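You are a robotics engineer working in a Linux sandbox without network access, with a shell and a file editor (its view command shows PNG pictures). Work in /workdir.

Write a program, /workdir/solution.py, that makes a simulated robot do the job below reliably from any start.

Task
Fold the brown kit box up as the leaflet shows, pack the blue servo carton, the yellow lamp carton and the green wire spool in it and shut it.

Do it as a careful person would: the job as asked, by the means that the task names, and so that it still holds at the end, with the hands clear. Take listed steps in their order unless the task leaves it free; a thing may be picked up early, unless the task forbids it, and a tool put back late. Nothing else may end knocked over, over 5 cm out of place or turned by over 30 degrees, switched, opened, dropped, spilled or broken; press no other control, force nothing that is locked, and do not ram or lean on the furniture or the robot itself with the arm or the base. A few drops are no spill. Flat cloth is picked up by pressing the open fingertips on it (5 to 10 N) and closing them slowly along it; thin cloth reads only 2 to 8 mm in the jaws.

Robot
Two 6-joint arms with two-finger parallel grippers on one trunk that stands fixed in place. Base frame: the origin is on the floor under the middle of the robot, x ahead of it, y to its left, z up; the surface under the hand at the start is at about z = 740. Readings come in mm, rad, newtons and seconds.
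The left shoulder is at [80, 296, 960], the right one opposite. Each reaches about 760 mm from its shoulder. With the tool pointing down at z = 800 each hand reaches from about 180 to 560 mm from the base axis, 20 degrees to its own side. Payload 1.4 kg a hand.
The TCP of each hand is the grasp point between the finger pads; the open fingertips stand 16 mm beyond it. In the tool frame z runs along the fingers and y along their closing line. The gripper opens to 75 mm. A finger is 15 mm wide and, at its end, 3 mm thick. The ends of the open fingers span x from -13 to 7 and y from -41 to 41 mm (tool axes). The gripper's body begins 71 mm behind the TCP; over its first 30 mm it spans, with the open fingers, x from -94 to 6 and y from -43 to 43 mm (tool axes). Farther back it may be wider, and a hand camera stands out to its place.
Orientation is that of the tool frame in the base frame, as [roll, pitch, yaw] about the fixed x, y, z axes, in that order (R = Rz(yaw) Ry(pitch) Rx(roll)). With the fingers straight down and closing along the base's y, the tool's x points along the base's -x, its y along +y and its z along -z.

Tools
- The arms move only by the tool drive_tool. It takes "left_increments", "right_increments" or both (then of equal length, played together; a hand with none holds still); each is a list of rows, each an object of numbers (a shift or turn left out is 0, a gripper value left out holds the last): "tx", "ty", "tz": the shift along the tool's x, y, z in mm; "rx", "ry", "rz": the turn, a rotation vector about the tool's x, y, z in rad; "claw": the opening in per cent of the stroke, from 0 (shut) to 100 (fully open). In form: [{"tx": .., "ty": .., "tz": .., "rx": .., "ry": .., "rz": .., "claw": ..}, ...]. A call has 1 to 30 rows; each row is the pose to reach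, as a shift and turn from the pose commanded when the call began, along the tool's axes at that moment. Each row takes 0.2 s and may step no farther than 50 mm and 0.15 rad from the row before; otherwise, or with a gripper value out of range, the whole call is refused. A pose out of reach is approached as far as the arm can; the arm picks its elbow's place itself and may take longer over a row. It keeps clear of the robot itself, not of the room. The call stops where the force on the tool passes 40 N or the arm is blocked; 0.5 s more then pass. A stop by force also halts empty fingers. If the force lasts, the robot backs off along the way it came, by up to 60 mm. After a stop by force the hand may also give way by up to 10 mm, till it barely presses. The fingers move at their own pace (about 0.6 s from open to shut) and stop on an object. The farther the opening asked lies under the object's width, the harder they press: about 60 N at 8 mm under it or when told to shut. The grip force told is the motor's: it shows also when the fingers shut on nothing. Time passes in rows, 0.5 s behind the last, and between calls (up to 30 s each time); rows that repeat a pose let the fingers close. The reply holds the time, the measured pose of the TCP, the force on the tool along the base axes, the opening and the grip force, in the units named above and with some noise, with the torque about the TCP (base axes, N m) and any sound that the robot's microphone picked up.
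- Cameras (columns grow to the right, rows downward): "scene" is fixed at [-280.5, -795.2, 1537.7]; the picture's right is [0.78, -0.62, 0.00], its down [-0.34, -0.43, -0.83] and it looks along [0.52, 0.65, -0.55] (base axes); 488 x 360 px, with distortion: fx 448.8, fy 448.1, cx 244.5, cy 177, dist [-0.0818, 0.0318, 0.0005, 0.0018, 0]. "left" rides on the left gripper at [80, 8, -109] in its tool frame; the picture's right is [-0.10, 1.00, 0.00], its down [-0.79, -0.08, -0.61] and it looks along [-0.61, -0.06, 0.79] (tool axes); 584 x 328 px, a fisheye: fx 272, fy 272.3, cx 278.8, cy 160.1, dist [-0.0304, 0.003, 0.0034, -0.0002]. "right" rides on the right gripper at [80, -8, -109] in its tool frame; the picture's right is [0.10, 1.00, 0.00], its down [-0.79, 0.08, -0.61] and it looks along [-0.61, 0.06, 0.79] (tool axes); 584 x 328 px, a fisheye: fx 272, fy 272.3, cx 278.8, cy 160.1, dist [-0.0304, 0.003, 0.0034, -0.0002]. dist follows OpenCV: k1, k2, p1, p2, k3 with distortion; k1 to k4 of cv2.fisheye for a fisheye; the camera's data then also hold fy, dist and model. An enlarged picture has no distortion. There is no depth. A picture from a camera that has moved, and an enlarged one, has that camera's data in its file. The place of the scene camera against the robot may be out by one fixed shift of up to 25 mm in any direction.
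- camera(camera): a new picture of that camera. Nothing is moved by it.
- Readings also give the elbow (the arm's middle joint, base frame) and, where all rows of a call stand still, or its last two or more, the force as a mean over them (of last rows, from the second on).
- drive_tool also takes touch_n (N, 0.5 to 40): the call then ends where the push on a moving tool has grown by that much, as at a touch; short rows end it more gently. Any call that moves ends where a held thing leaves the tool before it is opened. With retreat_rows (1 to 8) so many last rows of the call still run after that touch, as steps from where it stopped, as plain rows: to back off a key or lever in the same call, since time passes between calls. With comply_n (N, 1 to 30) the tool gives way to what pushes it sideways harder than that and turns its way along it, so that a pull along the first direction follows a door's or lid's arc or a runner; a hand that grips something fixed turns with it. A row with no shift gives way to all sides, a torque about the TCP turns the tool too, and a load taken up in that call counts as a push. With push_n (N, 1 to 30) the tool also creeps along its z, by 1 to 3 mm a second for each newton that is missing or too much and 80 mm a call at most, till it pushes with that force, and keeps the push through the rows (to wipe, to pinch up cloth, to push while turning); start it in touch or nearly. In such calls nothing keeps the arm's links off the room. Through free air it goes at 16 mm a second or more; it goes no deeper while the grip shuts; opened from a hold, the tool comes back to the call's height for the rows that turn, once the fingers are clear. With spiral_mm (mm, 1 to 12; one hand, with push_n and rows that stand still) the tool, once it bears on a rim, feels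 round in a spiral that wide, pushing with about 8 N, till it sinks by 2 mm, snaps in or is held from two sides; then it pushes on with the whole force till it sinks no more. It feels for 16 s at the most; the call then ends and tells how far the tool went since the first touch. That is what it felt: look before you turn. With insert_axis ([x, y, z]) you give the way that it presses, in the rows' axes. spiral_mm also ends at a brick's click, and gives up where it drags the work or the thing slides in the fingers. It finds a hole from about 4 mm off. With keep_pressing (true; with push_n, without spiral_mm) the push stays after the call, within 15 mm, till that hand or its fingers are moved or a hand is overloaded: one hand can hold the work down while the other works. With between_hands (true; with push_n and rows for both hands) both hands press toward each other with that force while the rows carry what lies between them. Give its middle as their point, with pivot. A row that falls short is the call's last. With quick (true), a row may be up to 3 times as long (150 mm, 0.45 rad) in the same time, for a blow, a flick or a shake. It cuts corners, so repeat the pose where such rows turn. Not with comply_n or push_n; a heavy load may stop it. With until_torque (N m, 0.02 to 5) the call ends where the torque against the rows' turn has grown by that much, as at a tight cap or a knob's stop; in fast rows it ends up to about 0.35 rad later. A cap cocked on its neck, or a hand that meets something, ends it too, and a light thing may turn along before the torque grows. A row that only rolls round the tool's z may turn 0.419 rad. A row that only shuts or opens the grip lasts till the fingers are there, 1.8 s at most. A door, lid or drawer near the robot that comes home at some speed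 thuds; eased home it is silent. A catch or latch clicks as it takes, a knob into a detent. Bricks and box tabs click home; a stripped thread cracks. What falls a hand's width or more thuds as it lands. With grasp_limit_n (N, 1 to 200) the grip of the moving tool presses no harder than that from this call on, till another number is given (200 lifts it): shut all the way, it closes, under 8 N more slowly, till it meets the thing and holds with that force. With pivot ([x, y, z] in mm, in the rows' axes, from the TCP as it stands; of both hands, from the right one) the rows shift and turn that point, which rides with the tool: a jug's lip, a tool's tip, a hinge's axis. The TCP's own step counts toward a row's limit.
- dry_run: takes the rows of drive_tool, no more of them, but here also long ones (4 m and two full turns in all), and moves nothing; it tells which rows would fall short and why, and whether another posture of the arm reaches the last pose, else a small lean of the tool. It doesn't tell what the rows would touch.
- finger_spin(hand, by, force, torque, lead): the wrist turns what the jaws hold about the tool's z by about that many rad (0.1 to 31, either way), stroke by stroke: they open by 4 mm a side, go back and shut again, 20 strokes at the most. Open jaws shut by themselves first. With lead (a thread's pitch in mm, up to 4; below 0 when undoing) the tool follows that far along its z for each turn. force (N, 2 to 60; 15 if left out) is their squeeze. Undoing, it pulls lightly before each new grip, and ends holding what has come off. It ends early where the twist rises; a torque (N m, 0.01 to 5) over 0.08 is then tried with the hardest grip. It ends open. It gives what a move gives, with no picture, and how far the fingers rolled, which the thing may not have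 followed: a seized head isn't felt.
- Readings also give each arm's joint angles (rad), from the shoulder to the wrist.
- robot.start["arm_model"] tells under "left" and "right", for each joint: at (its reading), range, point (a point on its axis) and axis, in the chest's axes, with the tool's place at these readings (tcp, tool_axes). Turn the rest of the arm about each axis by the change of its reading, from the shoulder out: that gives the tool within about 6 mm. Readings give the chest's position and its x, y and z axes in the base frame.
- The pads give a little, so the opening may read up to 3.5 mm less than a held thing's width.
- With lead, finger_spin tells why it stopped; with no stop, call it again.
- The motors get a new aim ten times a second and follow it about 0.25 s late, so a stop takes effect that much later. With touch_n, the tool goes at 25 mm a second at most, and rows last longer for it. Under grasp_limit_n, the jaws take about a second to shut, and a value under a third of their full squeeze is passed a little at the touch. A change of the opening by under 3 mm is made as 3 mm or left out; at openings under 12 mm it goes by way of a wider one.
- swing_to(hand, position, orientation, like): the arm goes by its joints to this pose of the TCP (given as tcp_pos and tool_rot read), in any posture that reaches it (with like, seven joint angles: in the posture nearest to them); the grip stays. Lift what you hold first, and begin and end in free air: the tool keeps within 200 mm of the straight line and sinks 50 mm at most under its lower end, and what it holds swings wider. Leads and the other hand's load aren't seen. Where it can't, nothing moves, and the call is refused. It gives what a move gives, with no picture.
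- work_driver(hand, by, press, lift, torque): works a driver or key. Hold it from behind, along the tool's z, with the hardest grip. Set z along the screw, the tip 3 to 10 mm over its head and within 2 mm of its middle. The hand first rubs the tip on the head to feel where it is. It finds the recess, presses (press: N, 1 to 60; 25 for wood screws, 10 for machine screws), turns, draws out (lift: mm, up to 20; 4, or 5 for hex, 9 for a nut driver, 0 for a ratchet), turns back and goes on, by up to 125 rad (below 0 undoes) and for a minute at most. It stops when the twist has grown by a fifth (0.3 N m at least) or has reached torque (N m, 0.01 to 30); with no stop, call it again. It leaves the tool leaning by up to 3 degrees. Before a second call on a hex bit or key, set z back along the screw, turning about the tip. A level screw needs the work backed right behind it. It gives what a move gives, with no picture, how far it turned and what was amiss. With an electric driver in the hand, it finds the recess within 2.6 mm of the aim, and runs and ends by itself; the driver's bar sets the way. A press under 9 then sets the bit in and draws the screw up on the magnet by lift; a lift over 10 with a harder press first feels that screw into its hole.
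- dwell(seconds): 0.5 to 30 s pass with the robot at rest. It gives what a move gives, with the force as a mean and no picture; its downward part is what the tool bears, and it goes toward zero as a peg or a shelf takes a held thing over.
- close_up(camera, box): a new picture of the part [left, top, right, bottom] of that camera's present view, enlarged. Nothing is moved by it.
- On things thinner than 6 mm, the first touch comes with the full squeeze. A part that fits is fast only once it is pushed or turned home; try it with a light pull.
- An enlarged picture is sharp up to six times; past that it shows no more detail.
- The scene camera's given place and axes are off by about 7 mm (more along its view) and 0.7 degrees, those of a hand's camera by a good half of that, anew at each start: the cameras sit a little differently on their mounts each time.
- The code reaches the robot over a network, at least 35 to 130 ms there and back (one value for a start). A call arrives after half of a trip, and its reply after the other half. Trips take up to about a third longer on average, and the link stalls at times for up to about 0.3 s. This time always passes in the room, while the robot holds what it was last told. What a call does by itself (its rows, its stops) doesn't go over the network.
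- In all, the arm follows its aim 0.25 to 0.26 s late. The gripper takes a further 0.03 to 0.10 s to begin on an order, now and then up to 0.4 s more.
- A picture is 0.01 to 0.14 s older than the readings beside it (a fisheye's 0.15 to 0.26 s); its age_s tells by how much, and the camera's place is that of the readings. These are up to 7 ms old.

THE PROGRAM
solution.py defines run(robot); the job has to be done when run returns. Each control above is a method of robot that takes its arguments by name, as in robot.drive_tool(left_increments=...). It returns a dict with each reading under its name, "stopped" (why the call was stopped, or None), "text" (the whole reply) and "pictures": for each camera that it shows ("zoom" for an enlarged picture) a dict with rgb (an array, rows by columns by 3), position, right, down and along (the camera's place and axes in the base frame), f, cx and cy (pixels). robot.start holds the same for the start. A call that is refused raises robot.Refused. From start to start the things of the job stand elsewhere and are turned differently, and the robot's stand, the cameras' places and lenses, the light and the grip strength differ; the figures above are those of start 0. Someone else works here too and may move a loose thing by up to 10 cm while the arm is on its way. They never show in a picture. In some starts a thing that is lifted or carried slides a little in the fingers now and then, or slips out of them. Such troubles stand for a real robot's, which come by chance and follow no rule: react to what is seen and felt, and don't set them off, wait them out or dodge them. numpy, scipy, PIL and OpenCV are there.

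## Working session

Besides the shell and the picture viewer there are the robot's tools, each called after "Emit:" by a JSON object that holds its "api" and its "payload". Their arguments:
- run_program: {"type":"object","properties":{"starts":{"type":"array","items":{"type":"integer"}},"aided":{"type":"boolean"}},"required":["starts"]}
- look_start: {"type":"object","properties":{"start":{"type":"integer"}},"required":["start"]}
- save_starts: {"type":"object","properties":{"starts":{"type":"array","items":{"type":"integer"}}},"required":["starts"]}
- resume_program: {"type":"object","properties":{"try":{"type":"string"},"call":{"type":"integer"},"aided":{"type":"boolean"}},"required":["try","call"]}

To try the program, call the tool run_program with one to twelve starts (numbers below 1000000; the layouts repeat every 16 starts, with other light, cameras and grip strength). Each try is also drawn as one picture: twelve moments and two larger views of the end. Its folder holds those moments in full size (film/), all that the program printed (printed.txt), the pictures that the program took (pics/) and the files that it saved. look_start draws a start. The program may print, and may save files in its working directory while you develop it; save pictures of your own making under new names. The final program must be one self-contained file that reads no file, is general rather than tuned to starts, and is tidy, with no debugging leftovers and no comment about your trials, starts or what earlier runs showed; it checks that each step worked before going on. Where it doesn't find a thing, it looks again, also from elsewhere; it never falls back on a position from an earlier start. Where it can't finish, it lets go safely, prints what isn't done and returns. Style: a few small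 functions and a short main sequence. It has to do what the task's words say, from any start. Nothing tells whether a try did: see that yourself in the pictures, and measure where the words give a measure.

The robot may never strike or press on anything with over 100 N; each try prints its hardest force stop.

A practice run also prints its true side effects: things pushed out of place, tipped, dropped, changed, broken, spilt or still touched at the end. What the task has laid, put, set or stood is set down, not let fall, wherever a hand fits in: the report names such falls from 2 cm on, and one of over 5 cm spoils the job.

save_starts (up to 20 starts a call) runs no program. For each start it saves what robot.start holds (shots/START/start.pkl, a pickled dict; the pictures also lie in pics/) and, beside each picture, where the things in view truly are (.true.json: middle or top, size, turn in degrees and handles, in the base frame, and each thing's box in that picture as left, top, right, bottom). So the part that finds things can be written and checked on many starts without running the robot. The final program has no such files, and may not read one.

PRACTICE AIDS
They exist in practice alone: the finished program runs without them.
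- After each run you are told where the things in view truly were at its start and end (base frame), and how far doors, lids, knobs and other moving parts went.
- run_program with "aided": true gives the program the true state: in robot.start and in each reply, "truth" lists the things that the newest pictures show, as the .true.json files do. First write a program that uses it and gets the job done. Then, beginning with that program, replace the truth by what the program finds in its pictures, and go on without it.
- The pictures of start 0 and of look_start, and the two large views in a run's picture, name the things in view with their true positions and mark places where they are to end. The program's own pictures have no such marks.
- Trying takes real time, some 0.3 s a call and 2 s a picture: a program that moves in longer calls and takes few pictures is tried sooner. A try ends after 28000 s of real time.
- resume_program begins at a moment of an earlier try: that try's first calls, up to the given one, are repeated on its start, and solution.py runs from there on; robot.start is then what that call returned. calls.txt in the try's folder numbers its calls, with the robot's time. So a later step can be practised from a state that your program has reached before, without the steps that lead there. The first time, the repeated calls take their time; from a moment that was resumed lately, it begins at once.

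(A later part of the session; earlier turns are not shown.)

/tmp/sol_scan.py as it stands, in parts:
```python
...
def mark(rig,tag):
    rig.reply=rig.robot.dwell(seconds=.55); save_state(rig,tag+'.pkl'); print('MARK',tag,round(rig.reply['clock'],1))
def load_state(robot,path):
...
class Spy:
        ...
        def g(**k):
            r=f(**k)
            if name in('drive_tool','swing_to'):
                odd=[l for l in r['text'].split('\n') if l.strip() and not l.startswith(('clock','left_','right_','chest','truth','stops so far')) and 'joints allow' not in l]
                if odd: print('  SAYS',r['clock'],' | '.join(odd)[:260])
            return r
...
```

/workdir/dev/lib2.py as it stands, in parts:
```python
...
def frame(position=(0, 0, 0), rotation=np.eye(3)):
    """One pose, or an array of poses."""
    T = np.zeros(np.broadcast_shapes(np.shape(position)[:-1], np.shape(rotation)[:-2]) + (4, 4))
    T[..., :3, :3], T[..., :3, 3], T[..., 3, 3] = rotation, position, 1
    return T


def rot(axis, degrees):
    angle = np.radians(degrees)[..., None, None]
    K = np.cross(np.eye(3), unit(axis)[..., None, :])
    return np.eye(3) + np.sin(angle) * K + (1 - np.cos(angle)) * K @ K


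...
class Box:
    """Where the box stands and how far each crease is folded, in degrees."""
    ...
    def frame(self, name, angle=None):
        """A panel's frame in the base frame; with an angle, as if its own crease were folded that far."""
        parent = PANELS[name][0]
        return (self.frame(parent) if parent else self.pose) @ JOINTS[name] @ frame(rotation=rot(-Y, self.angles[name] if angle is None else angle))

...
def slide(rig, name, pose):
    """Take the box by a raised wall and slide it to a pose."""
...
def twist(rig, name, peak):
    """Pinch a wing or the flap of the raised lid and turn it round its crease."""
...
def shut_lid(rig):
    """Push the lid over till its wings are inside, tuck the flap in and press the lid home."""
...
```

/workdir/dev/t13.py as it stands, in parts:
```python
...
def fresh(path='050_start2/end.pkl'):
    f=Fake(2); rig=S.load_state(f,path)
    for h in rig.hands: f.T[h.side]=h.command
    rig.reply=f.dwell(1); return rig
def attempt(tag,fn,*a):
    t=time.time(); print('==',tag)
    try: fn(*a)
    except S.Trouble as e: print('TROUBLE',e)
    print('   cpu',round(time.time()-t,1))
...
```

```bash
cd /workdir/dev; cat x_common.py x20.py; cat mk.sh call.sh last.sh lid.sh
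```

```text
import pickle, time, os
np.set_printoptions(precision=1,suppress=True,linewidth=200)
LOG=[]; TRUE={}; TRACE=[]
def truth(rig):
    r=rig.reply
    for t in r.get('truth',[]):
        n=t['name'][14:] or 'base'
        if t['name'].startswith('brown kit box') and n in PANELS:
            if 'moves' in t: TRUE[n]=t['now']
            if n=='base': TRUE['pose']=frame([t['centre'][0],t['centre'][1],740],rot(Z,t['yaw']))
    b=Box(TRUE['pose'],{k:v for k,v in TRUE.items() if k!='pose'})
    pts=[(apply(inv(b.pose)@b.frame(n),(BOUNDS[n][0]+BOUNDS[n][1])/2),t['centre']) for t in r.get('truth',[]) for n in [t['name'][14:]] if t['name'].startswith('brown kit box') and n in ('lid','lid flap','inner wall','front wall','back wall') and 'centre' in t]
    num=den=0
    for p,c in pts:
        d=apply(inv(b.pose),c); num+=p[0]*d[1]-p[1]*d[0]; den+=p[:2]@p[:2]
    b.pose=b.pose@frame(rotation=rot(Z,np.degrees(num/(den+100**2))))
    return b
SHORT={''.join(w[0] for w in k.split()):k for k in PANELS}
def show(b): return {s:round(float(b.angles[k])) for s,k in SHORT.items() if abs(b.angles[k])>1.5}
def rig_axes(h): return h.rig.box.pose[:3,:3]
def trace(h,tag):
    r=h.rig.reply
    TRACE.append(dict(tag=tag,side=h.side,reply={k:v for k,v in r.items() if k!='pictures'},box=h.rig.box.pose,hands=[dict(command=g.command,goal=g.goal,load=g.load,lead=g.lead,pose=g.pose(),reading=g.reading(),width=g.width) for g in h.rig.hands]))
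    if 'truth' in r: print('  ',tag,f"w{h.opening():.0f}"*(h.opening()>1),(r['stopped'] or '')[:30],' '.join(f'{k}{v}' for k,v in show(truth(h.rig)).items() if abs(v-h.rig.box.angles[SHORT[k]])>1.5))
def true_observe(hand):
    rig=hand.rig; pic=hand.picture(); t=truth(rig); old=rig.box
    rig.box=Box(rig.shift@t.pose,t.angles)
    LOG.append(dict(side=hand.side,pic=pic,pose=hand.pose(),mount=hand.mount,true=(rig.box.pose,rig.box.angles),prior=(old.pose,old.angles),balls=[h.chain.balls(h.pose(),h.opening()) for h in rig.hands]))
if 'observe' not in globals(): observe=true_observe
def save_state(rig,name='state.pkl'):
    pickle.dump(([{k:v for k,v in h.__dict__.items() if k not in('rig','chain')} for h in rig.hands],(rig.box.pose,rig.box.angles),[h.chain.__dict__ for h in rig.hands],{k:v for k,v in rig.__dict__.items() if k not in('robot','hands','box','reply')},TRUE),open(name,'wb'))
def mark(rig,tag):
    rig.reply=rig.robot.dwell(seconds=.55); save_state(rig,tag+'.pkl'); print('MARK',tag,round(rig.reply['clock'],1))
def load_state(robot,path):
    ds,B,cs,*rest=pickle.load(open('/workdir/runs/'+path,'rb')); rig=Rig.__new__(Rig); rig.robot=robot; rig.hands=[]; rig.random=np.random.default_rng(0)
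    rig.reply=robot.dwell(seconds=.5)
    for d,c in zip(ds,cs):
        h=Hand.__new__(Hand); h.load=np.zeros(6); h.width=75.; h.unsure=False; h.__dict__.update(d); h.rig=rig; h.chain=Chain.__new__(Chain); h.chain.__dict__.update(c); rig.hands.append(h)
        h.__dict__.pop('reply',None); h.home=h.pointing((250,-400*h.chain.sign,1000),0,0)
    if rest: rig.__dict__.update(rest[0]); TRUE.update(rest[1]); rig.box=Box(*B)
    else: rig.box=Box(B); rig.shift=B@inv(truth(rig).pose)
    RIG[:]=[rig]; return rig
RIG=[]
def run(robot):
    try: main(Spy(robot))
    except Trouble as e: print('TROUBLE',e)
    finally:
        pickle.dump(LOG,open('log.pkl','wb')); pickle.dump(TRACE,open('trace.pkl','wb'))
        if RIG: mark(RIG[0],'end')
class Spy:
    """prints what the robot says beyond its readings"""
    def __init__(s,robot): s.r=robot; s.start=robot.start; s.Refused=robot.Refused
    def __getattr__(s,name):
        f=getattr(s.r,name)
        def g(**k):
            r=f(**k)
            if name in('drive_tool','swing_to'):
                odd=[l for l in r['text'].split('\n') if l.strip() and not l.startswith(('clock','left_','right_','chest','truth','stops so far')) and 'joints allow' not in l]
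                if odd: print('  SAYS',r['clock'],' | '.join(odd)[:260])
            return r
        return g
def wing(rig,name):
    for _ in range(4):
        if rig.box.angles[name]>=83: return
        for peak in (156,125,100,0):
            if set_of(peak)<rig.box.angles[name]+8 and peak<150: raise OutOfReach('no gain')
            try: twist(rig,name,peak); break
            except OutOfReach: print('cannot',peak)
def main(robot):
    rig=load_state(robot,'052_start2/flap_pried.pkl')
    raise_lid(rig); mark(rig,'raised')
    if rig.box.angles['back wall']<30: return
    slide(rig,'right side',frame((430,-30,740),rot(Z,128)))
    wing(rig,'left lid wing'); mark(rig,'lwing')
    pass
    slide(rig,'right side',frame((430,30,740),rot(Z,52)))
    wing(rig,'right lid wing'); mark(rig,'rwing')
    twist(rig,'lid flap',105); mark(rig,'flap')
    slide(rig,'right side',frame((430,0,740),rot(Z,120))); slide(rig,'right side',frame((410,-10,740),rot(Z,170))); mark(rig,'ready')
    shut_lid(rig)
#!/bin/sh
cd /workdir/dev; cat p1_geom.py p2_cam.py p3_box.py p4_hand.py $(ls p5_*.py 2>/dev/null) p6_fold.py $(ls p7_*.py 2>/dev/null) > lib2.py; cat lib2.py x_common.py $1 > ../solution.py; python3 -m py_compile ../solution.py
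#!/bin/sh
# call.sh RUN : call numbers of the marks
d=$(ls -d /workdir/runs/$1_*); grep MARK $d/printed.txt | while read a tag t; do echo $(basename $d) $tag $(awk -v t=$t '($2-t)^2<0.03{print $1}' $d/calls.txt | head -1); done
#!/bin/sh
cd /workdir/runs; cat $(ls -d [0-9]* | tail -1)/printed.txt | cut -c1-${2:-170} | head -${1:-70}
#!/bin/sh
./last.sh 400 260 | sed -E "s/'fw': [0-9]+, 'wt': [0-9]+, 'iw': [0-9]+, //; s/'[rl](s|fe)': [0-9]+,? ?//g; s/'//g; s/\[0\. 0\. 0\.\]/0/g" | cut -c1-150 | head -${1:-90}
```

```bash
cd /workdir/dev; ./call.sh 053; cat old_x_common.py | head -120; cat p3_tmp.py; cat fake.py t13.py t17.py t18.py t21.py layouts.py; cat x19.py
```

```text
053_start2 raised 598
053_start2 lwing 624
053_start2 rwing 651
053_start2 end 652

import pickle, time
np.set_printoptions(precision=1,suppress=True,linewidth=200)
LOG=[]
def truth_box(r):
    b=[t for t in r['truth'] if t['name']=='brown kit box'][0]
    return frame([b['centre'][0],b['centre'][1],740],rot(Z,b['yaw']))
def angles(r):
    return {t['name'][14:]:t['now'] for t in r.get('truth',[]) if 'moves' in t and abs(t['now'])>0.5}
def tool(z,x):
    z=unit(z); x=unit(x-np.dot(x,z)*z); return np.c_[x,np.cross(z,x),z]
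def radial_pose(h,p,tilt,roll):
    a=unit(np.r_[p[:2]-h.chain.base,0]); z=np.sin(np.radians(tilt))*a-np.cos(np.radians(tilt))*Z
    return frame(p,tool(z,-a)@rot(Z,roll))
def park(h):
    s=-h.chain.sign
    h.swing(radial_pose(h,np.array([300,s*330,980.]),0,0))
def cal_views(h,B,n=6):
    rng=np.random.default_rng(1); P=apply(B,flat_samples()[0]); pic=h.robot.start['pictures'][h.side]; C=[]
    for k in range(600):
        p=apply(B,rng.uniform((-60,-120,90),(160,200,200)))
        T=radial_pose(h,p,rng.uniform(-15,45),0); T[:3,:3]=rot(rng.normal(size=3),rng.uniform(0,30))@T[:3,:3]@rot(Z,rng.uniform(-100,100))
        q,room=h.chain.solve(T)
        if room<.15 or (T@h.mount)[2,3]<TABLE_Z+120: continue
        u=project(pic,apply(inv(T@h.mount),P)); vis=(abs(u[:,0]-280)<250)&(u[:,1]>5)&(u[:,1]<200)
        if vis.mean()>.5 and u[vis].std(0).min()>45: C.append((T,np.diag([1,1,1,300,300,300])@h.chain.jacobian(q),q))
    H=np.eye(6)*1e3; out=[]
    for k in range(n):
        i=int(np.argmax([min([norm(q-o) for _,o in out]+[9])+(1/(1+norm(q-[.6,.8,1.2,.9,1.57,.3])) if not out else 0) for T,J,q in C]))
        out.append((C[i][0],C[i][2]))
    out.sort(key=lambda e:e[1][5]); print('views',len(C))
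    return [T for T,q in out]
def calibrate(hands,B):
    from scipy.optimize import least_squares
    obs=[]
    for h in hands:
        for o in hands:
            if o is not h: park(o)
        first=True
        for T in cal_views(h,B):
            h.swing(T); pic=h.look()
            if first:
                z=h.robot.close_up(camera=h.side,box=[170,90,380,300])['pictures']['zoom']
                m0=h.mount; h.mount,share=fit_mount(z,h.mount,h.opening()); first=False
                print('mount',h.side,log6(inv(m0)@h.mount),share,log6(inv(m0)@fit_mount(pic,m0,h.opening())[0])); LOG.append(('finger',h.side,h.reply,z))
            Tc,info=fit_flat(pic,inv(B)@h.pose()@h.mount)
            LOG.append(('cal',h.side,h.reply,pic))
            if info[1]>110 and info[1]>.7*info[0]: obs.append((h,h.reading(),Tc@inv(h.mount)))
            else: print('bad fit',info)
    def res(x):
        for k,h in enumerate(hands): h.offsets=x[6*k:6*k+6]
        Bx=B@exp6(np.r_[x[12:14],0,0,0,x[14]])
        return np.r_[np.concatenate([log6(inv(h.pose(r))@Bx@T)*[1,1,1,300,300,300] for h,r,T in obs]),x[:12]/0.03,x[12:14]/30]
    s=least_squares(res,np.zeros(15),x_scale=[.01]*12+[1,1,.01]); res(s.x)
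    print('offsets',np.degrees(s.x[:12]),'box',s.x[12:],'rms',s.fun[:-14].reshape(-1,6).std(0))
    for h in hands: h.goal=h.pose()
    return B@exp6(np.r_[s.x[12:14],0,0,0,s.x[14]])
def save_state(hands,B,name='state.pkl'):
    pickle.dump(([{k:v for k,v in h.__dict__.items() if k not in('robot','chain')} for h in hands],B,[h.chain.__dict__ for h in hands]),open(name,'wb'))
def load_state(robot,path):
    ds,B,cs=pickle.load(open(path,'rb')); hands=[]
    for d,c in zip(ds,cs):
        h=Hand.__new__(Hand); h.load=np.zeros(6); h.width=75.; h.__dict__.update(d); h.robot=robot; h.chain=Chain.__new__(Chain); h.chain.__dict__.update(c); hands.append(h)
    return hands,B
def run(robot):
    try: main(robot)
    finally: pickle.dump(LOG,open('log.pkl','wb'))

def refit(h,B,rngs=(12,8,5,3,2,2)):
    pic=h.look(); Tc,info=fit_flat(pic,inv(B)@h.pose()@h.mount,rngs); Bn=h.pose()@h.mount@inv(Tc)
    LOG.append(('look',h.side,h.reply,pic,Bn))
    print('  refit',h.side,log6(inv(B)@Bn)*[1,1,1,57,57,57],[int(i) for i in info]); return Bn
def zoom_at(robot,cam,p,size,pic=None):
    pic=pic or robot.start['pictures'].get(cam)
    u=project(pic,apply(inv(camera_pose(pic)),p)); H,W=pic['rgb'].shape[:2]
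    a=size/2; b=a*(H/W if cam=='scene' else 1); u=np.clip(u,[a,b],[W-a-1,H-b-1])
    return robot.close_up(camera=cam,box=[int(u[0]-a),int(u[1]-b),int(u[0]+a),int(u[1]+b)])
def spectate(h,p,dist=230,elev=25,azs=None):
    """put the hand's camera so that it looks at p"""
    best=None
    for az in (azs or [0]):
        d=np.cos(np.radians(elev))*(rot(Z,az)@unit(np.r_[p[:2]-h.chain.base,0]))-np.sin(np.radians(elev))*Z
        for roll in (0,60,-60,90,-90):
            Rc=tool(d,np.cross(d,Z)*-1)@rot(Z,roll)@rot(X,-15)
            T=frame(p-dist*d,Rc)@inv(h.mount); room=h.chain.solve(T)[1]
            if room>.05 and T[2,3]>810 and (best is None): best=T
    h.swing(best); return h.look()
def tipinfo(h,B,pt):
    return apply(inv(B)@h.pose(),pt)
def at(B,p,Rt,tip):
    return B@frame(np.asarray(p,float)-Rt@np.asarray(tip,float),Rt)
def lean(d,deg):
    return np.sin(np.radians(deg))*unit(d)-np.cos(np.radians(deg))*Z
def resume(robot,path):
    hands,B=load_state(robot,path)
    robot.start['pictures']={**pickle.load(open(path.rsplit('/',1)[0]+'/start.pkl','rb'))['pictures']} if False else robot.start.get('pictures',{})
    return hands,B
def scene_pic(robot):
    robot.start['pictures']['scene']=robot.camera(camera='scene')['pictures']['scene']
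def check(h,T,op,o):
    g=gap(h.chain.balls(T,op),o.chain.balls(o.goal,o.width)); room=h.chain.solve(T)[1]
    if g<5 or room<0.02: raise Trouble(f'gap {g} room {room}')
    return T
def brief(h): 
    r=h.reply; return f"F{np.round(r[h.side+'_force']).astype(int)} w{h.opening():.0f} {(r['stopped'] or '')[:30]}"

HALF=np.array([(0,322.7),(70.4,322.7),(82,283),(87.4,283),(87.4,276.2),(126.8,260.8),(126.8,180.8),(120.4,167.4),(112.4,154.4),(103.7,144.2),(95.3,138.5),(87.4,136.1),(87.4,130.3),(91.4,130.3),(91.4,78.5),(94.8,78.5),(94.8,134.2),(127.4,134.2),(137.5,114.1),(137.5,78.5),(139.5,78.5),(139.5,-78.5),(137.6,-78.5),(137.6,-117.7),(127.6,-137.8),(95.1,-137.8),(95.1,-78.5),(92.2,-78.5),(92.2,-129.5),(89,-129.5),(85.9,-182.1),(67,-182.1),(65,-185.2),(35,-185.2),(33,-182.1),(0,-182.1)])
SLOT=np.array([(32,-72.2),(32,-76.5),(68.5,-76.5),(68.5,-72.2),(32,-72.2)])
def flat_samples(step=4):
    P=[];N=[]
    for line in (HALF,SLOT):
        for a,b in zip(line[:-1],line[1:]):
            L=np.linalg.norm(b-a); d=(b-a)/L; n=np.array([-d[1],d[0]])
            if L>=6:
                for t in np.linspace(2.5,L-2.5,max(1,int(L/step))):
                    q=a+d*t
                    for s in (1,-1):
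                        P.append([s*q[0],q[1],3]); N.append([s*n[0],n[1],0])
    return np.array(P),np.array(N)
def brownness(rgb):
    f=rgb.astype('f4'); lum=f.mean(-1)
    k=min(np.percentile((f[...,0]/(f[...,2]+1))[lum>=np.percentile(lum,60)],5),1.25)
    return f[...,0]-k*f[...,2], lum
def fit_flat(p,Tc,rngs=(30,20,12,8,5,3,2,2)):
    P,N=flat_samples(); A=np.cross(N,Z); F,L=brownness(p['rgb']); zoom=p['f']/272
    spread=np.array([15,15,15,.05,.05,.05]); x=np.zeros(6)
    for rng in zoom*np.array(rngs):
        T=inv(Tc@exp6(x*spread))
        px,n=edge_normals(p,apply(T,P),A@T[:3,:3].T,N@T[:3,:3].T)
        e,fall=steepest_fall(F,px,n,rng)
        ok=(fall>8)&inside_picture(p,px)&inside_picture(p,e)&(sample(L,e+5*n)>.6*sample(L,e-3*n))
        res=lambda v: ((project(p,apply(inv(Tc@exp6(v)),P))-e)*n).sum(1)[ok]
        x,H=robust_fit(res,x,spread,max(.4*zoom,rng/6))
    r=res(x*spread)
    return Tc@exp6(x*spread),(ok.sum(),(abs(r)<.8*zoom).sum())
"""kinematic stand-in for the robot: catches coding errors, refusals and reach problems"""
import sys,pickle,importlib.util,numpy as np
from scipy.spatial.transform import Rotation
spec=importlib.util.spec_from_file_location('sol','/workdir/solution.py'); S=importlib.util.module_from_spec(spec); spec.loader.exec_module(S)
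class Fake:
    class Refused(Exception): pass
    def __init__(s,i=2):
        s.start=pickle.load(open(f'/workdir/shots/{i}/start.pkl','rb')); s.r=dict(s.start); s.r['stopped']=None; s.r.pop('truth',None); s.t=0; s.calls=0
        s.T={h:S.frame(s.r[h+'_tcp_pos'],Rotation.from_euler('xyz',s.r[h+'_tool_rot']).as_matrix()) for h in('left','right')}
    def rep(s,dt):
        s.t+=dt; s.calls+=1; s.r=dict(s.r,clock=s.t)
        for h,T in s.T.items(): s.r[h+'_tcp_pos']=T[:3,3].tolist(); s.r[h+'_tool_rot']=Rotation.from_matrix(T[:3,:3]).as_euler('xyz').tolist()
        return s.r
    def drive_tool(s,**k):
        for h in s.T:
            rows=k.get(h+'_increments')
            if rows:
                assert 1<=len(rows)<=30; last=np.eye(4); n=len(rows)
                for r in rows:
                    D=S.exp6(np.array([r[a] for a in('tx','ty','tz','rx','ry','rz')])); d=S.log6(np.linalg.inv(last)@D); last=D
                    assert np.linalg.norm(d[:3])<=50 and np.linalg.norm(d[3:])<=.15,d
                s.T[h]=s.T[h]@D; s.r[h+'_gripper_width']=r['claw']*.75
        return s.rep(.6+.2*n)
    def swing_to(s,hand,position,orientation): s.T[hand]=S.frame(position,Rotation.from_euler('xyz',orientation).as_matrix()); return s.rep(1.5)
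    def dwell(s,seconds): return s.rep(seconds+.6)
    def camera(s,camera): return s.rep(.1)
from fake import *
import time
globals().update({k:v for k,v in vars(S).items() if not k.startswith('__')})
S.observe=lambda h:None; S.trace=lambda *a:None; S.truth=lambda rig: rig.box
def fresh(path='050_start2/end.pkl'):
    f=Fake(2); rig=S.load_state(f,path)
    for h in rig.hands: f.T[h.side]=h.command
    rig.reply=f.dwell(1); return rig
def attempt(tag,fn,*a):
    t=time.time(); print('==',tag)
    try: fn(*a)
    except S.Trouble as e: print('TROUBLE',e)
    print('   cpu',round(time.time()-t,1))
if __name__=='__main__':
    rig=fresh(); attempt('pry',pry,rig,'lid flap'); rig.box=rig.box.folded({'lid flap':18}); attempt('raise',raise_lid,rig)
    for bw,lid in ((45,0),(50,20)):
        rig=fresh(); rig.box=rig.box.folded({'lid flap':18,'back wall':bw,'lid':lid})
        for n,p in (('left lid wing',155),('right lid wing',155),('lid flap',115)): attempt(n,twist,rig,n,p)
from t13 import *
S.mark=lambda *a:None
rig=fresh(); attempt('ear',push,rig,'right back ear',170)
rig.box=rig.box.folded({'lid flap':25,'back wall':47,'lid':13})
attempt('slide',slide,rig,'right side',frame((450,-30,740),rot(Z,120)))
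attempt('lw',wing,rig,WINGS[1])
attempt('slide',slide,rig,'right side',frame((410,-20,740),rot(Z,175)))
attempt('slide',slide,rig,'left side',frame((400,0,740),rot(Z,228)))
attempt('rw',wing,rig,WINGS[0])
attempt('flap',twist,rig,'lid flap',105)
attempt('slide',slide,rig,'left side',frame((410,-10,740),rot(Z,180)))
attempt('shut',shut_lid,rig)
from t13 import *
def diag(rig,box,work,hold):
    stages, holds = work.stages_for(box), hold.stages_for(box)
    holds[1] = holds[1]._replace(box=stages[-2].box)
    for hand in rig.hands:
        paths=np.stack([s.pose for s in stages],1)
        q,room=hand.chain.solve(paths); ok=(room>0)&(q[...,2]<2.55); jump=abs(np.diff(q,axis=1)).max((1,2))<=2
        g=np.where(ok.all(1)&jump)[0]
        cl=np.stack([hand.clearance(s.pose[g],s.width,s.box,work.touched) for s in stages],1) if len(g) else np.zeros((0,1))
        works,ease=hand.shortlist(stages,work.touched,work.cost); helps,steady=hand.other.shortlist(holds,hold.touched,hold.cost)
        print(hand.side,'ik',ok.sum(0),len(g),'clear',(cl>0).sum(0),'works',len(works),ease[:3],work.cost[works[:3]],'helps',len(helps),steady[:3])
        if len(works) and len(helps):
            theirs = np.concatenate([hand.other.chain.balls(stage.pose[helps], stage.width) for stage in holds[1::3]], 1)
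            for n in works[:3]:
                balls = np.array([hand.chain.balls(stage.pose[n], stage.width) for stage in stages]); G=gap(balls[:, None], theirs); print('   gap',G[:,G.min(0).argmax()].round())
    raise S.Trouble('diag')
if __name__=='__main__':
  S.team=diag
  rig=fresh()
  for p in ((400,0,228),(400,40,235),(440,0,228)):
    rig.box=Box(frame((*p[:2],740),rot(Z,p[2])),{**rig.box.angles,'lid flap':25,'back wall':47,'lid':13,'left lid wing':85,'right lid wing':50})
    attempt('rw',twist,rig,'right lid wing',156)
from t13 import *
import io,contextlib
rig=fresh(); T=S.team
class Got(Exception): pass
def grab(rig,work,hold): raise Got(work,hold)
S.take_places=grab
def job(f,*a):
    try: f(rig,*a)
    except Got as g: return g.args
base={**rig.box.angles,'lid flap':25,'back wall':47,'lid':13}; J=[]
for a0,p in ((0,100),(50,156),(0,156)):
    rig.box=Box(rig.box.pose,{**base,'left lid wing':a0}); J.append((job(twist,'left lid wing',p),dict(rig.box.angles)))
def m(j,x,y,yaw):
    with contextlib.redirect_stdout(io.StringIO()):
        try: return '%d'%np.clip(5*(T(rig,Box(frame((x,y,740),rot(Z,yaw)),j[1]),*j[0])[0]+1),0,9)
        except S.Trouble: return '.'
for x in (370,420,470):
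  for y in (-100,0,100):
    print('%4d %4d'%(x,y),' '.join('%3d:'%yaw+''.join(m(j,x,y,yaw) for j in J) for yaw in (60,75,90,105,120,135,150)),flush=True)
import json,glob,numpy as np
def things(i):
    seen={}
    for f in sorted(glob.glob(f'/workdir/shots/{i}/pics/*.true.json')):
        d=json.load(open(f)); L=d if isinstance(d,list) else d.get('things',d)
        for t in L:
            if 'centre' in t: seen[t['name']]=t
    return seen
if __name__=='__main__':
  for i in range(16):
    s=things(i); b=s['brown kit box']; a=np.radians(b['yaw']); R=np.array([[np.cos(a),-np.sin(a)],[np.sin(a),np.cos(a)]])
    loc=lambda p: tuple(int(v) for v in (np.array(p[:2])-b['centre'][:2])@R)
    print(i,b['centre'][:2],b['yaw'],'L',loc((60,300)),'R',loc((60,-300)),{k[:5]:loc(t['centre'])+((round((t['yaw']-b['yaw'])%360),) if 'leaf' in k else ()) for k,t in s.items() if not k.startswith('brown kit box')})
def st(hand,tag):
    rig=hand.rig; b=truth(rig); a=[TRUE[n] for n in FRONT]
    tab=apply(inv(b.pose)@b.frame('inner wall'),(48.8,0,0))
    print(tag,'w%.1f F%.0f'%(hand.opening(),rig.reply[hand.side+'_gripper_force']),a,'tab y%.1f z%.1f'%(tab[1]+81.5,tab[2]),apply(inv(rig.box.pose) @ hand.pose(), TIP),rig.reply['stopped'])
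def main(robot):
    rig=load_state(robot,'049_start2/end.pkl')
    hand=rig.hands[rig.worker=='right']; p=rig.path[-1]
    hand.move(frame(80*Z)@p); hand.other.move(hand.other.goal, frame(70 * Z) @ hand.other.goal)
    observe(hand); st(hand,'free'); print(show(rig.box))
    top=rig.box.pose@frame((0,-75,52),rot(Z,90)@DOWN)@frame(-TIP)
    if hand.chain.solve(top)[1]<0.2: top=rig.box.pose@frame((0,-75,52),rot(Z,-90)@DOWN)@frame(-TIP)
    hand.other.park()
    hand.travel(frame(40*Z)@top,0); hand.move(frame(10*Z)@top); hand.move(top,step=8)
    for f in (5,10,15,20):
        rows=hand.plan(top,0,-f*Z,TIP); hand.drive(rows+rows[-1:]*4); st(hand,f'press {f}')
    hand.move(top,frame(60*Z)@top); observe(hand); st(hand,'free'); print(show(rig.box))
    hand.park(); rig.reply=robot.camera(camera='scene'); st(hand,'parked');  print(show(truth(rig)))
    mark(rig,'front')
```

```bash
cd /workdir; ls runs/053_start2 runs/053_start2/film; ls start0/pics; cat shots/2/pics/*scene*.true.json | python3 -c "
import json,sys
d=json.load(sys.stdin)
for t in d['things']: print({k:v for k,v in t.items() if k not in ('box',)})
" | cut -c1-330
```

```text
runs/053_start2:
calls.txt
end.pkl
film
film.png
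log.pkl
lwing.pkl
pics
printed.txt
raised.pkl
rwing.pkl
solution.py
trace.pkl

runs/053_start2/film:
00_909s.png
01_909s.png
02_957s.png
03_957s.png
04_1009s.png
05_1009s.png
06_1066s.png
07_1066s.png
08_1122s.png
09_1122s.png
10_1180s.png
11_1180s.png
000_left.json
000_left.png
000_right.json
000_right.png
000_scene.json
000_scene.png
{'name': 'brown kit box', 'centre': [414.0, -106.0, 741.0], 'size': [183.0, 163.0, 3.0], 'yaw': -162.0, 'tilt': 0, 'foot_top_z': [740.0, 743.0]}
{'name': 'blue servo carton', 'centre': [397.0, 198.0, 751.0], 'size': [60.0, 42.0, 22.0], 'yaw': -97.0, 'tilt': 0, 'foot_top_z': [740.0, 762.0]}
{'name': 'brown kit box inside', 'top': [414.0, -108.0, 743.0], 'size': [156.0, 126.0], 'yaw': -162.0}
{'name': 'yellow lamp carton', 'centre': [583.0, 174.0, 750.0], 'size': [70.0, 36.0, 20.0], 'yaw': 151.0, 'tilt': 0, 'foot_top_z': [740.0, 760.0]}
{'name': 'green wire spool', 'centre': [484.0, 276.0, 751.0], 'size': [46.0, 45.0, 22.0], 'yaw': 77.0, 'tilt': 0, 'foot_top_z': [740.0, 762.0]}
{'name': 'brown kit box right front ear', 'centre': [271.0, -38.0, 741.0], 'handles': [[268.0, -15.0, 741.0]], 'moves': 'turns', 'axis': [0.95, 0.3, 0.0], 'pivot': [279.0, -67.0, 741.0], 'now': -0.0, 'shut_open': [90.0, 0.0]}
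{'name': 'brown kit box right side', 'centre': [303.0, -141.0, 741.0], 'moves': 'turns', 'axis': [-0.3, 0.95, 0.0], 'pivot': [326.0, -134.0, 741.0], 'now': 0.0, 'shut_open': [90.0, 0.0]}
{'name': 'brown kit box front wall', 'centre': [382.0, -5.0, 741.0], 'moves': 'turns', 'axis': [0.95, 0.3, 0.0], 'pivot': [389.0, -28.0, 741.0], 'now': -0.0, 'shut_open': [90.0, 0.0]}
{'name': 'brown kit box wall top', 'centre': [374.0, 21.0, 741.0], 'moves': 'turns', 'axis': [0.95, 0.3, 0.0], 'pivot': [375.0, 17.0, 741.0], 'now': -0.0, 'shut_open': [90.0, 0.0]}
{'name': 'brown kit box inner wall', 'centre': [366.0, 47.0, 741.0], 'handles': [[361.0, 61.0, 741.0]], 'moves': 'turns', 'axis': [0.95, 0.3, 0.0], 'pivot': [373.0, 24.0, 741.0], 'now': 0.0, 'shut_open': [90.0, 0.0]}
{'name': 'brown kit box right back ear', 'centre': [335.0, -241.0, 741.0], 'handles': [[346.0, -259.0, 741.0]], 'moves': 'turns', 'axis': [-0.95, -0.3, 0.0], 'pivot': [326.0, -216.0, 741.0], 'now': 0.0, 'shut_open': [90.0, 0.0]}
{'name': 'brown kit box back wall', 'centre': [446.0, -207.0, 741.0], 'moves': 'turns', 'axis': [-0.95, -0.3, 0.0], 'pivot': [438.0, -184.0, 741.0], 'now': -0.0, 'shut_open': [90.0, 0.0]}
{'name': 'brown kit box left front ear', 'centre': [492.0, 31.0, 741.0], 'handles': [[475.0, 50.0, 741.0]], 'moves': 'turns', 'axis': [0.95, 0.3, 0.0], 'pivot': [501.0, 3.0, 741.0], 'now': -0.0, 'shut_open': [90.0, 0.0]}
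{'name': 'brown kit box left side', 'centre': [524.0, -71.0, 741.0], 'moves': 'turns', 'axis': [0.3, -0.95, 0.0], 'pivot': [501.0, -79.0, 741.0], 'now': 0.0, 'shut_open': [90.0, 0.0]}
{'name': 'brown kit box right lid wing', 'centre': [376.0, -338.0, 741.0], 'handles': [[367.0, -352.0, 741.0]], 'moves': 'turns', 'axis': [-0.3, 0.95, 0.0], 'pivot': [393.0, -329.0, 741.0], 'now': 0.0, 'shut_open': [90.0, 0.0]}
{'name': 'brown kit box left back ear', 'centre': [556.0, -172.0, 741.0], 'handles': [[552.0, -194.0, 741.0]], 'moves': 'turns', 'axis': [-0.95, -0.3, 0.0], 'pivot': [548.0, -146.0, 741.0], 'now': 0.0, 'shut_open': [90.0, 0.0]}
```

```bash
cd /workdir/dev; cat > x21.py <<'EOF'
def main(robot):
    rig=load_state(robot,'053_start2/rwing.pkl')
    slide(rig,'right side',frame((430,0,740),rot(Z,115))); slide(rig,'right side',frame((410,-10,740),rot(Z,175))); mark(rig,'back')
    twist(rig,'lid flap',105); mark(rig,'flap')
    shut_lid(rig)
EOF
./mk.sh x21.py; cat > t22.py <<'EOF'
from t13 import *
S.mark=lambda *a:None
rig=fresh('053_start2/rwing.pkl')
attempt('slide',slide,rig,'right side',frame((430,0,740),rot(Z,115)))
attempt('slide',slide,rig,'right side',frame((410,-10,740),rot(Z,175)))
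attempt('flap',twist,rig,'lid flap',105)
attempt('shut',shut_lid,rig)
EOF
sed -i "s/s.r=dict(s.start); s.r\['stopped'\]=None;/s.r=dict(s.start); s.r['stopped']=None; s.r['text']='';/" fake.py
OMP_NUM_THREADS=1 python3 t22.py 2>&1 | cut -c1-200
```

```text
== slide
carry right side left 0.54 [  8.9 -51.4   0. ] [-1.  -0.3  0. ] [90, 90, 90, 90, 90]
-> {'fw': 89, 'wt': 88, 'iw': 91, 'bw': 41, 'l': 24, 'rs': 90, 'rfe': 90, 'rbe': 100, 'rlw': 86, 'ls': 89, 'lfe': 90, 'lbe': 90, 'llw': 86} [430.   0.] 115.0
   cpu 0.6
== slide
carry right side left 0.05 [ 17.5 -13.8   0. ] [-1.  -0.2  0. ] [90, 90, 90, 90, 90]
-> {'fw': 89, 'wt': 88, 'iw': 91, 'bw': 41, 'l': 24, 'rs': 90, 'rfe': 90, 'rbe': 100, 'rlw': 86, 'ls': 89, 'lfe': 90, 'lbe': 90, 'llw': 86} [410. -10.] 175.0
   cpu 0.4
== flap
TROUBLE the work is out of reach of two hands
   cpu 1.5
== shut
team 1.0
hold left [  32.  -118.5  -15.1] [0.06, 0.42, -0.91]
work right [[1.0, -0.0, 0.0], [-0.0, -0.85, -0.53], [1.0, 161.28, 62.81]]
-> {'fw': 89, 'wt': 88, 'iw': 91, 'bw': 90, 'l': 90, 'lf': 90, 'rs': 90, 'rfe': 90, 'rbe': 100, 'rlw': 86, 'ls': 89, 'lfe': 90, 'lbe': 90, 'llw': 86}
   cpu 2.1
```

```bash
cd /workdir/dev; cat > t23.py <<'EOF'
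from t13 import *
import io,contextlib
rig=fresh('053_start2/rwing.pkl'); T=S.team
class Got(Exception): pass
def grab(rig,work,hold): raise Got(work,hold)
S.take_places=grab
def job(f,*a):
    try: f(rig,*a)
    except Got as g: return g.args
J=[(job(twist,'lid flap',p),dict(rig.box.angles)) for p in (105,156)]
def m(j,x,y,yaw):
    with contextlib.redirect_stdout(io.StringIO()):
        try: return '%d'%np.clip(5*(T(rig,Box(frame((x,y,740),rot(Z,yaw)),j[1]),*j[0])[0]+1),0,9)
        except S.Trouble: return '.'
for x in map(int,sys.argv[1:]):
  for y in (-100,0,100):
    print('%4d %4d'%(x,y),' '.join('%3d:'%yaw+''.join(m(j,x,y,yaw) for j in J) for yaw in (90,110,130,150,170,190,210,230,250,270)),flush=True)
EOF
(OMP_NUM_THREADS=1 python3 t23.py 370 470 > a.out 2>&1 &  OMP_NUM_THREADS=1 python3 t23.py 420 520 > b.out 2>&1; wait); cat a.out b.out
```

```text
 370 -100  90:6. 110:9. 130:.. 150:.. 170:.. 190:.. 210:5. 230:3. 250:5. 270:..
 370    0  90:4. 110:6. 130:.. 150:.. 170:.. 190:5. 210:4. 230:4. 250:7. 270:..
 370  100  90:6. 110:3. 130:.. 150:.. 170:.. 190:5. 210:9. 230:9. 250:8. 270:..
 470 -100  90:6. 110:7. 130:.. 150:.. 170:2. 190:5. 210:6. 230:7. 250:.. 270:..
 470    0  90:.. 110:6. 130:.. 150:.. 170:2. 190:8. 210:8. 230:9. 250:.. 270:..
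 470  100  90:6. 110:3. 130:4. 150:.. 170:5. 190:8. 210:90 230:90 250:.. 270:..
 420 -100  90:6. 110:5. 130:.. 150:.. 170:.. 190:3. 210:5. 230:5. 250:6. 270:..
 420    0  90:3. 110:6. 130:.. 150:.. 170:.. 190:7. 210:8. 230:8. 250:7. 270:..
 420  100  90:7. 110:3. 130:.. 150:.. 170:3. 190:7. 210:9. 230:9. 250:70 270:..
 520 -100  90:6. 110:7. 130:.. 150:.. 170:3. 190:5. 210:5. 230:60 250:.. 270:..
 520    0  90:4. 110:5. 130:.. 150:.. 170:5. 190:8. 210:8. 230:80 250:.. 270:..
 520  100  90:6. 110:3. 130:.. 150:.. 170:7. 190:9. 210:90 230:80 250:.. 270:..
```

```bash
cd /workdir/dev; cat > x21.py <<'EOF'
def main(robot):
    rig=load_state(robot,'053_start2/rwing.pkl')
    slide(rig,'right side',frame((420,-30,740),rot(Z,108)))
    twist(rig,'lid flap',115); mark(rig,'flap')
    slide(rig,'right side',frame((410,-20,740),rot(Z,175))); mark(rig,'back')
    shut_lid(rig)
EOF
./mk.sh x21.py; cat > t22.py <<'EOF'
from t13 import *
S.mark=lambda *a:None
rig=fresh('053_start2/rwing.pkl')
attempt('slide',slide,rig,'right side',frame((420,-30,740),rot(Z,108)))
attempt('flap',twist,rig,'lid flap',115)
attempt('slide',slide,rig,'right side',frame((410,-20,740),rot(Z,175)))
attempt('shut',shut_lid,rig)
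EOF
OMP_NUM_THREADS=1 python3 t22.py 2>&1 | cut -c1-200
```

```text
== slide
carry right side left 0.54 [  8.9 -51.4   0. ] [-1.  -0.3  0. ] [90, 90, 90, 90, 90]
-> {'fw': 89, 'wt': 88, 'iw': 91, 'bw': 41, 'l': 24, 'rs': 90, 'rfe': 90, 'rbe': 100, 'rlw': 86, 'ls': 89, 'lfe': 90, 'lbe': 90, 'llw': 86} [420. -30.] 108.0
   cpu 0.4
== flap
team 0.49
hold right [-72.9  32.4 -57.2] [0.26, -0.02, -0.97]
work left [[0.62, -0.33, -0.71], [-0.78, -0.26, -0.57], [-13.31, 195.16, 196.33]]
-> {'fw': 89, 'wt': 88, 'iw': 91, 'bw': 41, 'l': 24, 'lf': 61, 'rs': 90, 'rfe': 90, 'rbe': 100, 'rlw': 86, 'ls': 89, 'lfe': 90, 'lbe': 90, 'llw': 86}
   cpu 2.1
== slide
carry right side right 0.21 [ 11.2 -54.5   0. ] [-1.  -0.3  0. ] [90, 90, 90, 90, 90]
-> {'fw': 89, 'wt': 88, 'iw': 91, 'bw': 41, 'l': 24, 'lf': 61, 'rs': 90, 'rfe': 90, 'rbe': 100, 'rlw': 86, 'ls': 89, 'lfe': 90, 'lbe': 90, 'llw': 86} [410. -20.] 175.0
   cpu 0.3
== shut
team 1.0
hold left [  34.1 -117.4  -16.2] [0.06, 0.42, -0.91]
work right [[1.0, -0.0, 0.0], [-0.0, -0.85, -0.53], [1.0, 161.28, 62.81]]
-> {'fw': 89, 'wt': 88, 'iw': 91, 'bw': 90, 'l': 90, 'lf': 90, 'rs': 90, 'rfe': 90, 'rbe': 100, 'rlw': 86, 'ls': 89, 'lfe': 90, 'lbe': 90, 'llw': 86}
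   cpu 1.6
```

Emit:
{"api": "resume_program", "payload": {"try": "053_start2", "call": 651, "aided": true}}

```text
start 2: the program crashed; ended at 1285 s after 55 calls; force stops 0; side effects: kit box roll is still touched; kit box lid is still touched; picture: runs/054_start2/film.png
truly, at the start (base frame, mm): brown kit box middle [414.0, -106.0, 741.0], turned -162.0 degrees; blue servo carton middle [397.0, 198.0, 751.0], turned -97.0 degrees; brown kit box inside top [414.0, -108.0, 743.0], turned -162.0 degrees; yellow lamp carton middle [583.0, 174.0, 750.0], turned 151.0 degrees; green wire spool middle [484.0, 276.0, 751.0], turned 77.0 degrees; brown kit box right front ear middle [271.0, -38.0, 741.0], turned to -0.0 degrees (shut 90.0, open 0.0); brown kit box right side middle [303.0, -141.0, 741.0], turned to 0.0 degrees (shut 90.0, open 0.0); brown kit box front wall middle [382.0, -5.0, 741.0], turned to -0.0 degrees (shut 90.0, open 0.0); brown kit box wall top middle [374.0, 21.0, 741.0], turned to -0.0 degrees (shut 90.0, open 0.0); brown kit box inner wall middle [366.0, 47.0, 741.0], turned to 0.0 degrees (shut 90.0, open 0.0); brown kit box right back ear middle [335.0, -241.0, 741.0], turned to 0.0 degrees (shut 90.0, open 0.0); brown kit box back wall middle [446.0, -207.0, 741.0], turned to -0.0 degrees (shut 90.0, open 0.0); brown kit box left front ear middle [492.0, 31.0, 741.0], turned to -0.0 degrees (shut 90.0, open 0.0); brown kit box left side middle [524.0, -71.0, 741.0], turned to 0.0 degrees (shut 90.0, open 0.0); brown kit box right lid wing middle [376.0, -338.0, 741.0], turned to 0.0 degrees (shut 90.0, open 0.0); brown kit box left back ear middle [556.0, -172.0, 741.0], turned to 0.0 degrees (shut 90.0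, open 0.0)
truly, at the end (base frame, mm): brown kit box middle [418.0, -8.0, 741.0], turned 176.0 degrees; brown kit box inside top [418.0, -9.0, 743.0], turned 176.0 degrees; brown kit box wall top middle [423.0, 70.0, 790.0], turned to 88.0 degrees (shut 90.0, open 0.0); brown kit box back wall middle [412.0, -89.0, 766.0], turned to 90.6 degrees (shut 90.0, open 0.0); brown kit box front wall middle [423.0, 74.0, 766.0], turned to 90.3 degrees (shut 90.0, open 0.0); brown kit box inner wall middle [423.0, 66.0, 766.0], turned to 91.1 degrees (shut 90.0, open 0.0); brown kit box lid middle [416.0, -29.0, 837.0], turned to 50.8 degrees (shut 90.0, open 0.0); brown kit box right back ear middle [348.0, -77.0, 766.0], turned to 99.5 degrees (shut 90.0, open 0.0); brown kit box left back ear middle [477.0, -90.0, 766.0], turned to 90.1 degrees (shut 90.0, open 0.0); brown kit box lid flap middle [422.0, 49.0, 878.0], turned to 60.0 degrees (shut 90.0, open 0.0); brown kit box right lid wing middle [329.0, -9.0, 825.0], turned to 87.0 degrees (shut 90.0, open 0.0); brown kit box left lid wing middle [505.0, -21.0, 825.0], turned to 86.6 degrees (shut 90.0, open 0.0); brown kit box right side middle [326.0, -2.0, 766.0], turned to 89.4 degrees (shut 90.0, open 0.0); brown kit box left side middle [509.0, -14.0, 766.0], turned to 89.1 degrees (shut 90.0, open 0.0); box leaflet middle [744.0, -144.0, 873.0], turned -97.0 degrees
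truly, parts that move: brown kit box right front ear turns from 90 (shut) to 0 (open) degrees: -0 at the start, -0 to 89.6 on the way, 89.6 at the end; brown kit box right side turns from 90 (shut) to 0 (open) degrees: 0 at the start, 0 to 89.5 on the way, 89.4 at the end; brown kit box front wall turns from 90 (shut) to 0 (open) degrees: -0 at the start, -0 to 90.3 on the way, 90.3 at the end; brown kit box wall top turns from 90 (shut) to 0 (open) degrees: -0 at the start, -0 to 88.1 on the way, 88 at the end; brown kit box inner wall turns from 90 (shut) to 0 (open) degrees: 0 at the start, 0 to 91.2 on the way, 91.1 at the end; brown kit box right back ear turns from 90 (shut) to 0 (open) degrees: 0 at the start, 0 to 99.7 on the way, 99.5 at the end; brown kit box back wall turns from 90 (shut) to 0 (open) degrees: -0 at the start, -0 to 90.6 on the way, 90.6 at the end; brown kit box left front ear turns from 90 (shut) to 0 (open) degrees: -0 at the start, -0 to 89.6 on the way, 89.6 at the end
n.py", line 1052, in main
    shut_lid(rig)
    ~~~~~~~~^^^^^
  File "solution.py", line 972, in shut_lid
    rig.tuck=tuck; rig.worker=hand.side; mark(rig,'lowered')
                                         ~~~~^^^^^^^^^^^^^^^
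  File "solution.py", line 1018, in mark
    rig.reply=rig.robot.dwell(seconds=.55); save_state(rig,tag+'.pkl'); print('MARK',tag,round(rig.reply['clock'],1))
                                            ~~~~~~~~~~^^^^^^^^^^^^^^^^
  File "solution.py", line 1016, in save_state
    pickle.dump(([{k:v for k,v in h.__dict__.items() if k not in('rig','chain')} for h in rig.hands],(rig.box.pose,rig.box.angles),[h.chain.__dict__ for h in rig.hands],{k:v for k,v in rig.__dict__.items() if k not in('robot','hands','box','reply')},TRUE),open(name,'wb'))
    ~~~~~~~~~~~^^^^^^^^^^^^^^^^^^^^^^^^^^^^^^^^^^^^^^^^^^^^^^^^^^^^^^^^^^^^^^^^^^^^^^^^^^^^^^^^^^^^^^^^^^^^^^^^^^^^^^^^^^^^^^^^^^^^^^^^^^^^^^^^^^^^^^^^^^^^^^^^^^^^^^^^^^^^^^^^^^^^^^^^^^^^^^^^^^^^^^^^^^^^^^^^^^^^^^^^^^^^^^^^^^^^^^^^^^^^^^^^^^^^^^^^^^^^^^^^^^^^^^^^^^^^^^^^^
_pickle.PicklingError: Can't pickle <class '<run_path>.Stage'>: import of module '<run_path>' failed

During handling of the above exception, another exception occurred:

Traceback (most recent call last):
  File "solution.py", line 1034, in run
    if RIG: mark(RIG[0],'end')
            ~~~~^^^^^^^^^^^^^^
  File "solution.py", line 1018, in mark
    rig.reply=rig.robot.dwell(seconds=.55); save_state(rig,tag+'.pkl'); print('MARK',tag,round(rig.reply['clock'],1))
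                                            ~~~~~~~~~~^^^^^^^^^^^^^^^^
  File "solution.py", line 1016, in save_state
    pickle.dump(([{k:v for k,v in h.__dict__.items() if k not in('rig','chain')} for h in rig.hands],(rig.box.pose,rig.box.angles),[h.chain.__dict__ for h in rig.hands],{k:v for k,v in rig.__dict__.items() if k not in('robot','hands','box','reply')},TRUE),open(name,'wb'))
    ~~~~~~~~~~~^^^^^^^^^^^^^^^^^^^^^^^^^^^^^^^^^^^^^^^^^^^^^^^^^^^^^^^^^^^^^^^^^^^^^^^^^^^^^^^^^^^^^^^^^^^^^^^^^^^^^^^^^^^^^^^^^^^^^^^^^^^^^^^^^^^^^^^^^^^^^^^^^^^^^^^^^^^^^^^^^^^^^^^^^^^^^^^^^^^^^^^^^^^^^^^^^^^^^^^^^^^^^^^^^^^^^^^^^^^^^^^^^^^^^^^^^^^^^^^^^^^^^^^^^^^^^^^^^
_pickle.PicklingError: Can't pickle <class '<run_path>.Stage'>: import of module '<run_path>' failed
```

```bash
cd /workdir/dev; ./lid.sh 60; ./call.sh 054; tail -5 ../runs/054_start2/calls.txt
```

```text
carry right side left 0.54 [  8.9 -51.4   0. ] [-1.  -0.3  0. ] [90, 90, 90, 90, 90]
   pinched w2  
   carried w2  
-> {bw: 41, l: 24, rbe: 100, rlw: 86, lbe: 90, llw: 86} [421.4 -25.1] 108.0
team 0.47
hold right [-50.7 -29.1   2.4] [0.35, -0.21, -0.91]
work left [[0.62, -0.33, -0.71], [-0.78, -0.27, -0.56], [-13.31, 196.01, 195.93]]
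   pinched [18.3 26.4 -0. ] [-0.6  0.8  0. ] [16.2 26.2  2.9] w2  
   held w2  bw39 l26 lf113
-> {bw: 40, l: 24, lf: 60, rbe: 100, rlw: 86, lbe: 90, llw: 86}
MARK flap 1234.3
carry right side right 0.11 [ 22.5 -57.7   0. ] [-0.9 -0.3  0. ] [90, 90, 90, 90, 90]
   pinched w2  
   carried w2  
-> {bw: 40, l: 24, lf: 60, rbe: 100, rlw: 86, lbe: 90, llw: 86} [412.6 -19.8] 174.0
MARK back 1253.4
team 1.0
hold left [  6.8 -76.   51.1] [0.0, 0.61, -0.79]
work right [[1.0, -0.0, 0.0], [-0.0, -0.85, -0.53], [1.0, 162.09, 62.09]]
   0 0 lag[-0.7 -0.6  1. ] 0 w10  
   [-0.  -1.5 -0.2] [-0.1 -0.1  0.1] lag[-2.   1.1 -0.9] [ 1.   1.4 -0.4] w20  bw67 l26
   [-0.  -2.7 -2.2] [-0.2  0.  -0. ] lag[-1.   1.3  1.9] [ 1.   1.7 -0.4] w36  bw90 l37
   [-0.  -3.  -3.3] [-0.2  0.7  0.5] lag[-1.1  1.   0.9] [ 0.9  1.9 -0.4] w39  bw90 l44
   [-0.  -3.1 -3.9] [-0.3  1.1  0.8] lag[-1.3  0.8  0.4] [ 1.5  2.2 -0.5] w39  bw90 l47
   [-0.  -2.6 -4.9] [-0.3  1.3  1. ] lag[-0.9 -1.  -1.8] [ 1.1  1.8 -0.3] w39  bw91 l51
Traceback (most recent call last):
  File "solution.py", line 1030, in run
    try: main(Spy(robot))
         ~~~~^^^^^^^^^^^^
  File "solution.py", line 1052, in main
    shut_lid(rig)
    ~~~~~~~~^^^^^
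  File "solution.py", line 972, in shut_lid
    rig.tuck=tuck; rig.worker=hand.side; mark(rig,lowered)
                                         ~~~~^^^^^^^^^^^^^^^
  File "solution.py", line 1018, in mark
    rig.reply=rig.robot.dwell(seconds=.55); save_state(rig,tag+.pkl); print(MARK,tag,round(rig.reply[clock],1))
                                            ~~~~~~~~~~^^^^^^^^^^^^^^^^
  File "solution.py", line 1016, in save_state
    pickle.dump(([{k:v for k,v in h.__dict__.items() if k not in(rig,chain)} for h in rig.hands],(rig.box.pose,rig.box.angles),[h.chain.__dict__ for h
    ~~~~~~~~~~~^^^^^^^^^^^^^^^^^^^^^^^^^^^^^^^^^^^^^^^^^^^^^^^^^^^^^^^^^^^^^^^^^^^^^^^^^^^^^^^^^^^^^^^^^^^^^^^^^^^^^^^^^^^^^^^^^^^^^^^^^^^^^^^^^^^^^^^
_pickle.PicklingError: Cant pickle <class <run_path>.Stage>: import of module <run_path> failed

During handling of the above exception, another exception occurred:

Traceback (most recent call last):
  File "solution.py", line 1034, in run
    if RIG: mark(RIG[0],end)
            ~~~~^^^^^^^^^^^^^^
  File "solution.py", line 1018, in mark
    rig.reply=rig.robot.dwell(seconds=.55); save_state(rig,tag+.pkl); print(MARK,tag,round(rig.reply[clock],1))
                                            ~~~~~~~~~~^^^^^^^^^^^^^^^^
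  File "solution.py", line 1016, in save_state
    pickle.dump(([{k:v for k,v in h.__dict__.items() if k not in(rig,chain)} for h in rig.hands],(rig.box.pose,rig.box.angles),[h.chain.__dict__ for h
    ~~~~~~~~~~~^^^^^^^^^^^^^^^^^^^^^^^^^^^^^^^^^^^^^^^^^^^^^^^^^^^^^^^^^^^^^^^^^^^^^^^^^^^^^^^^^^^^^^^^^^^^^^^^^^^^^^^^^^^^^^^^^^^^^^^^^^^^^^^^^^^^^^^
_pickle.PicklingError: Cant pickle <class <run_path>.Stage>: import of module <run_path> failed
054_start2 flap 679
054_start2 back 690
054_start2 save_state(rig,tag+'.pkl');
054_start2 save_state(rig,tag+'.pkl');
702 1281.2 s drive_tool
703 1282.2 s drive_tool
704 1283.0 s drive_tool
705 1284.2 s dwell
706 1285.4 s dwell
```

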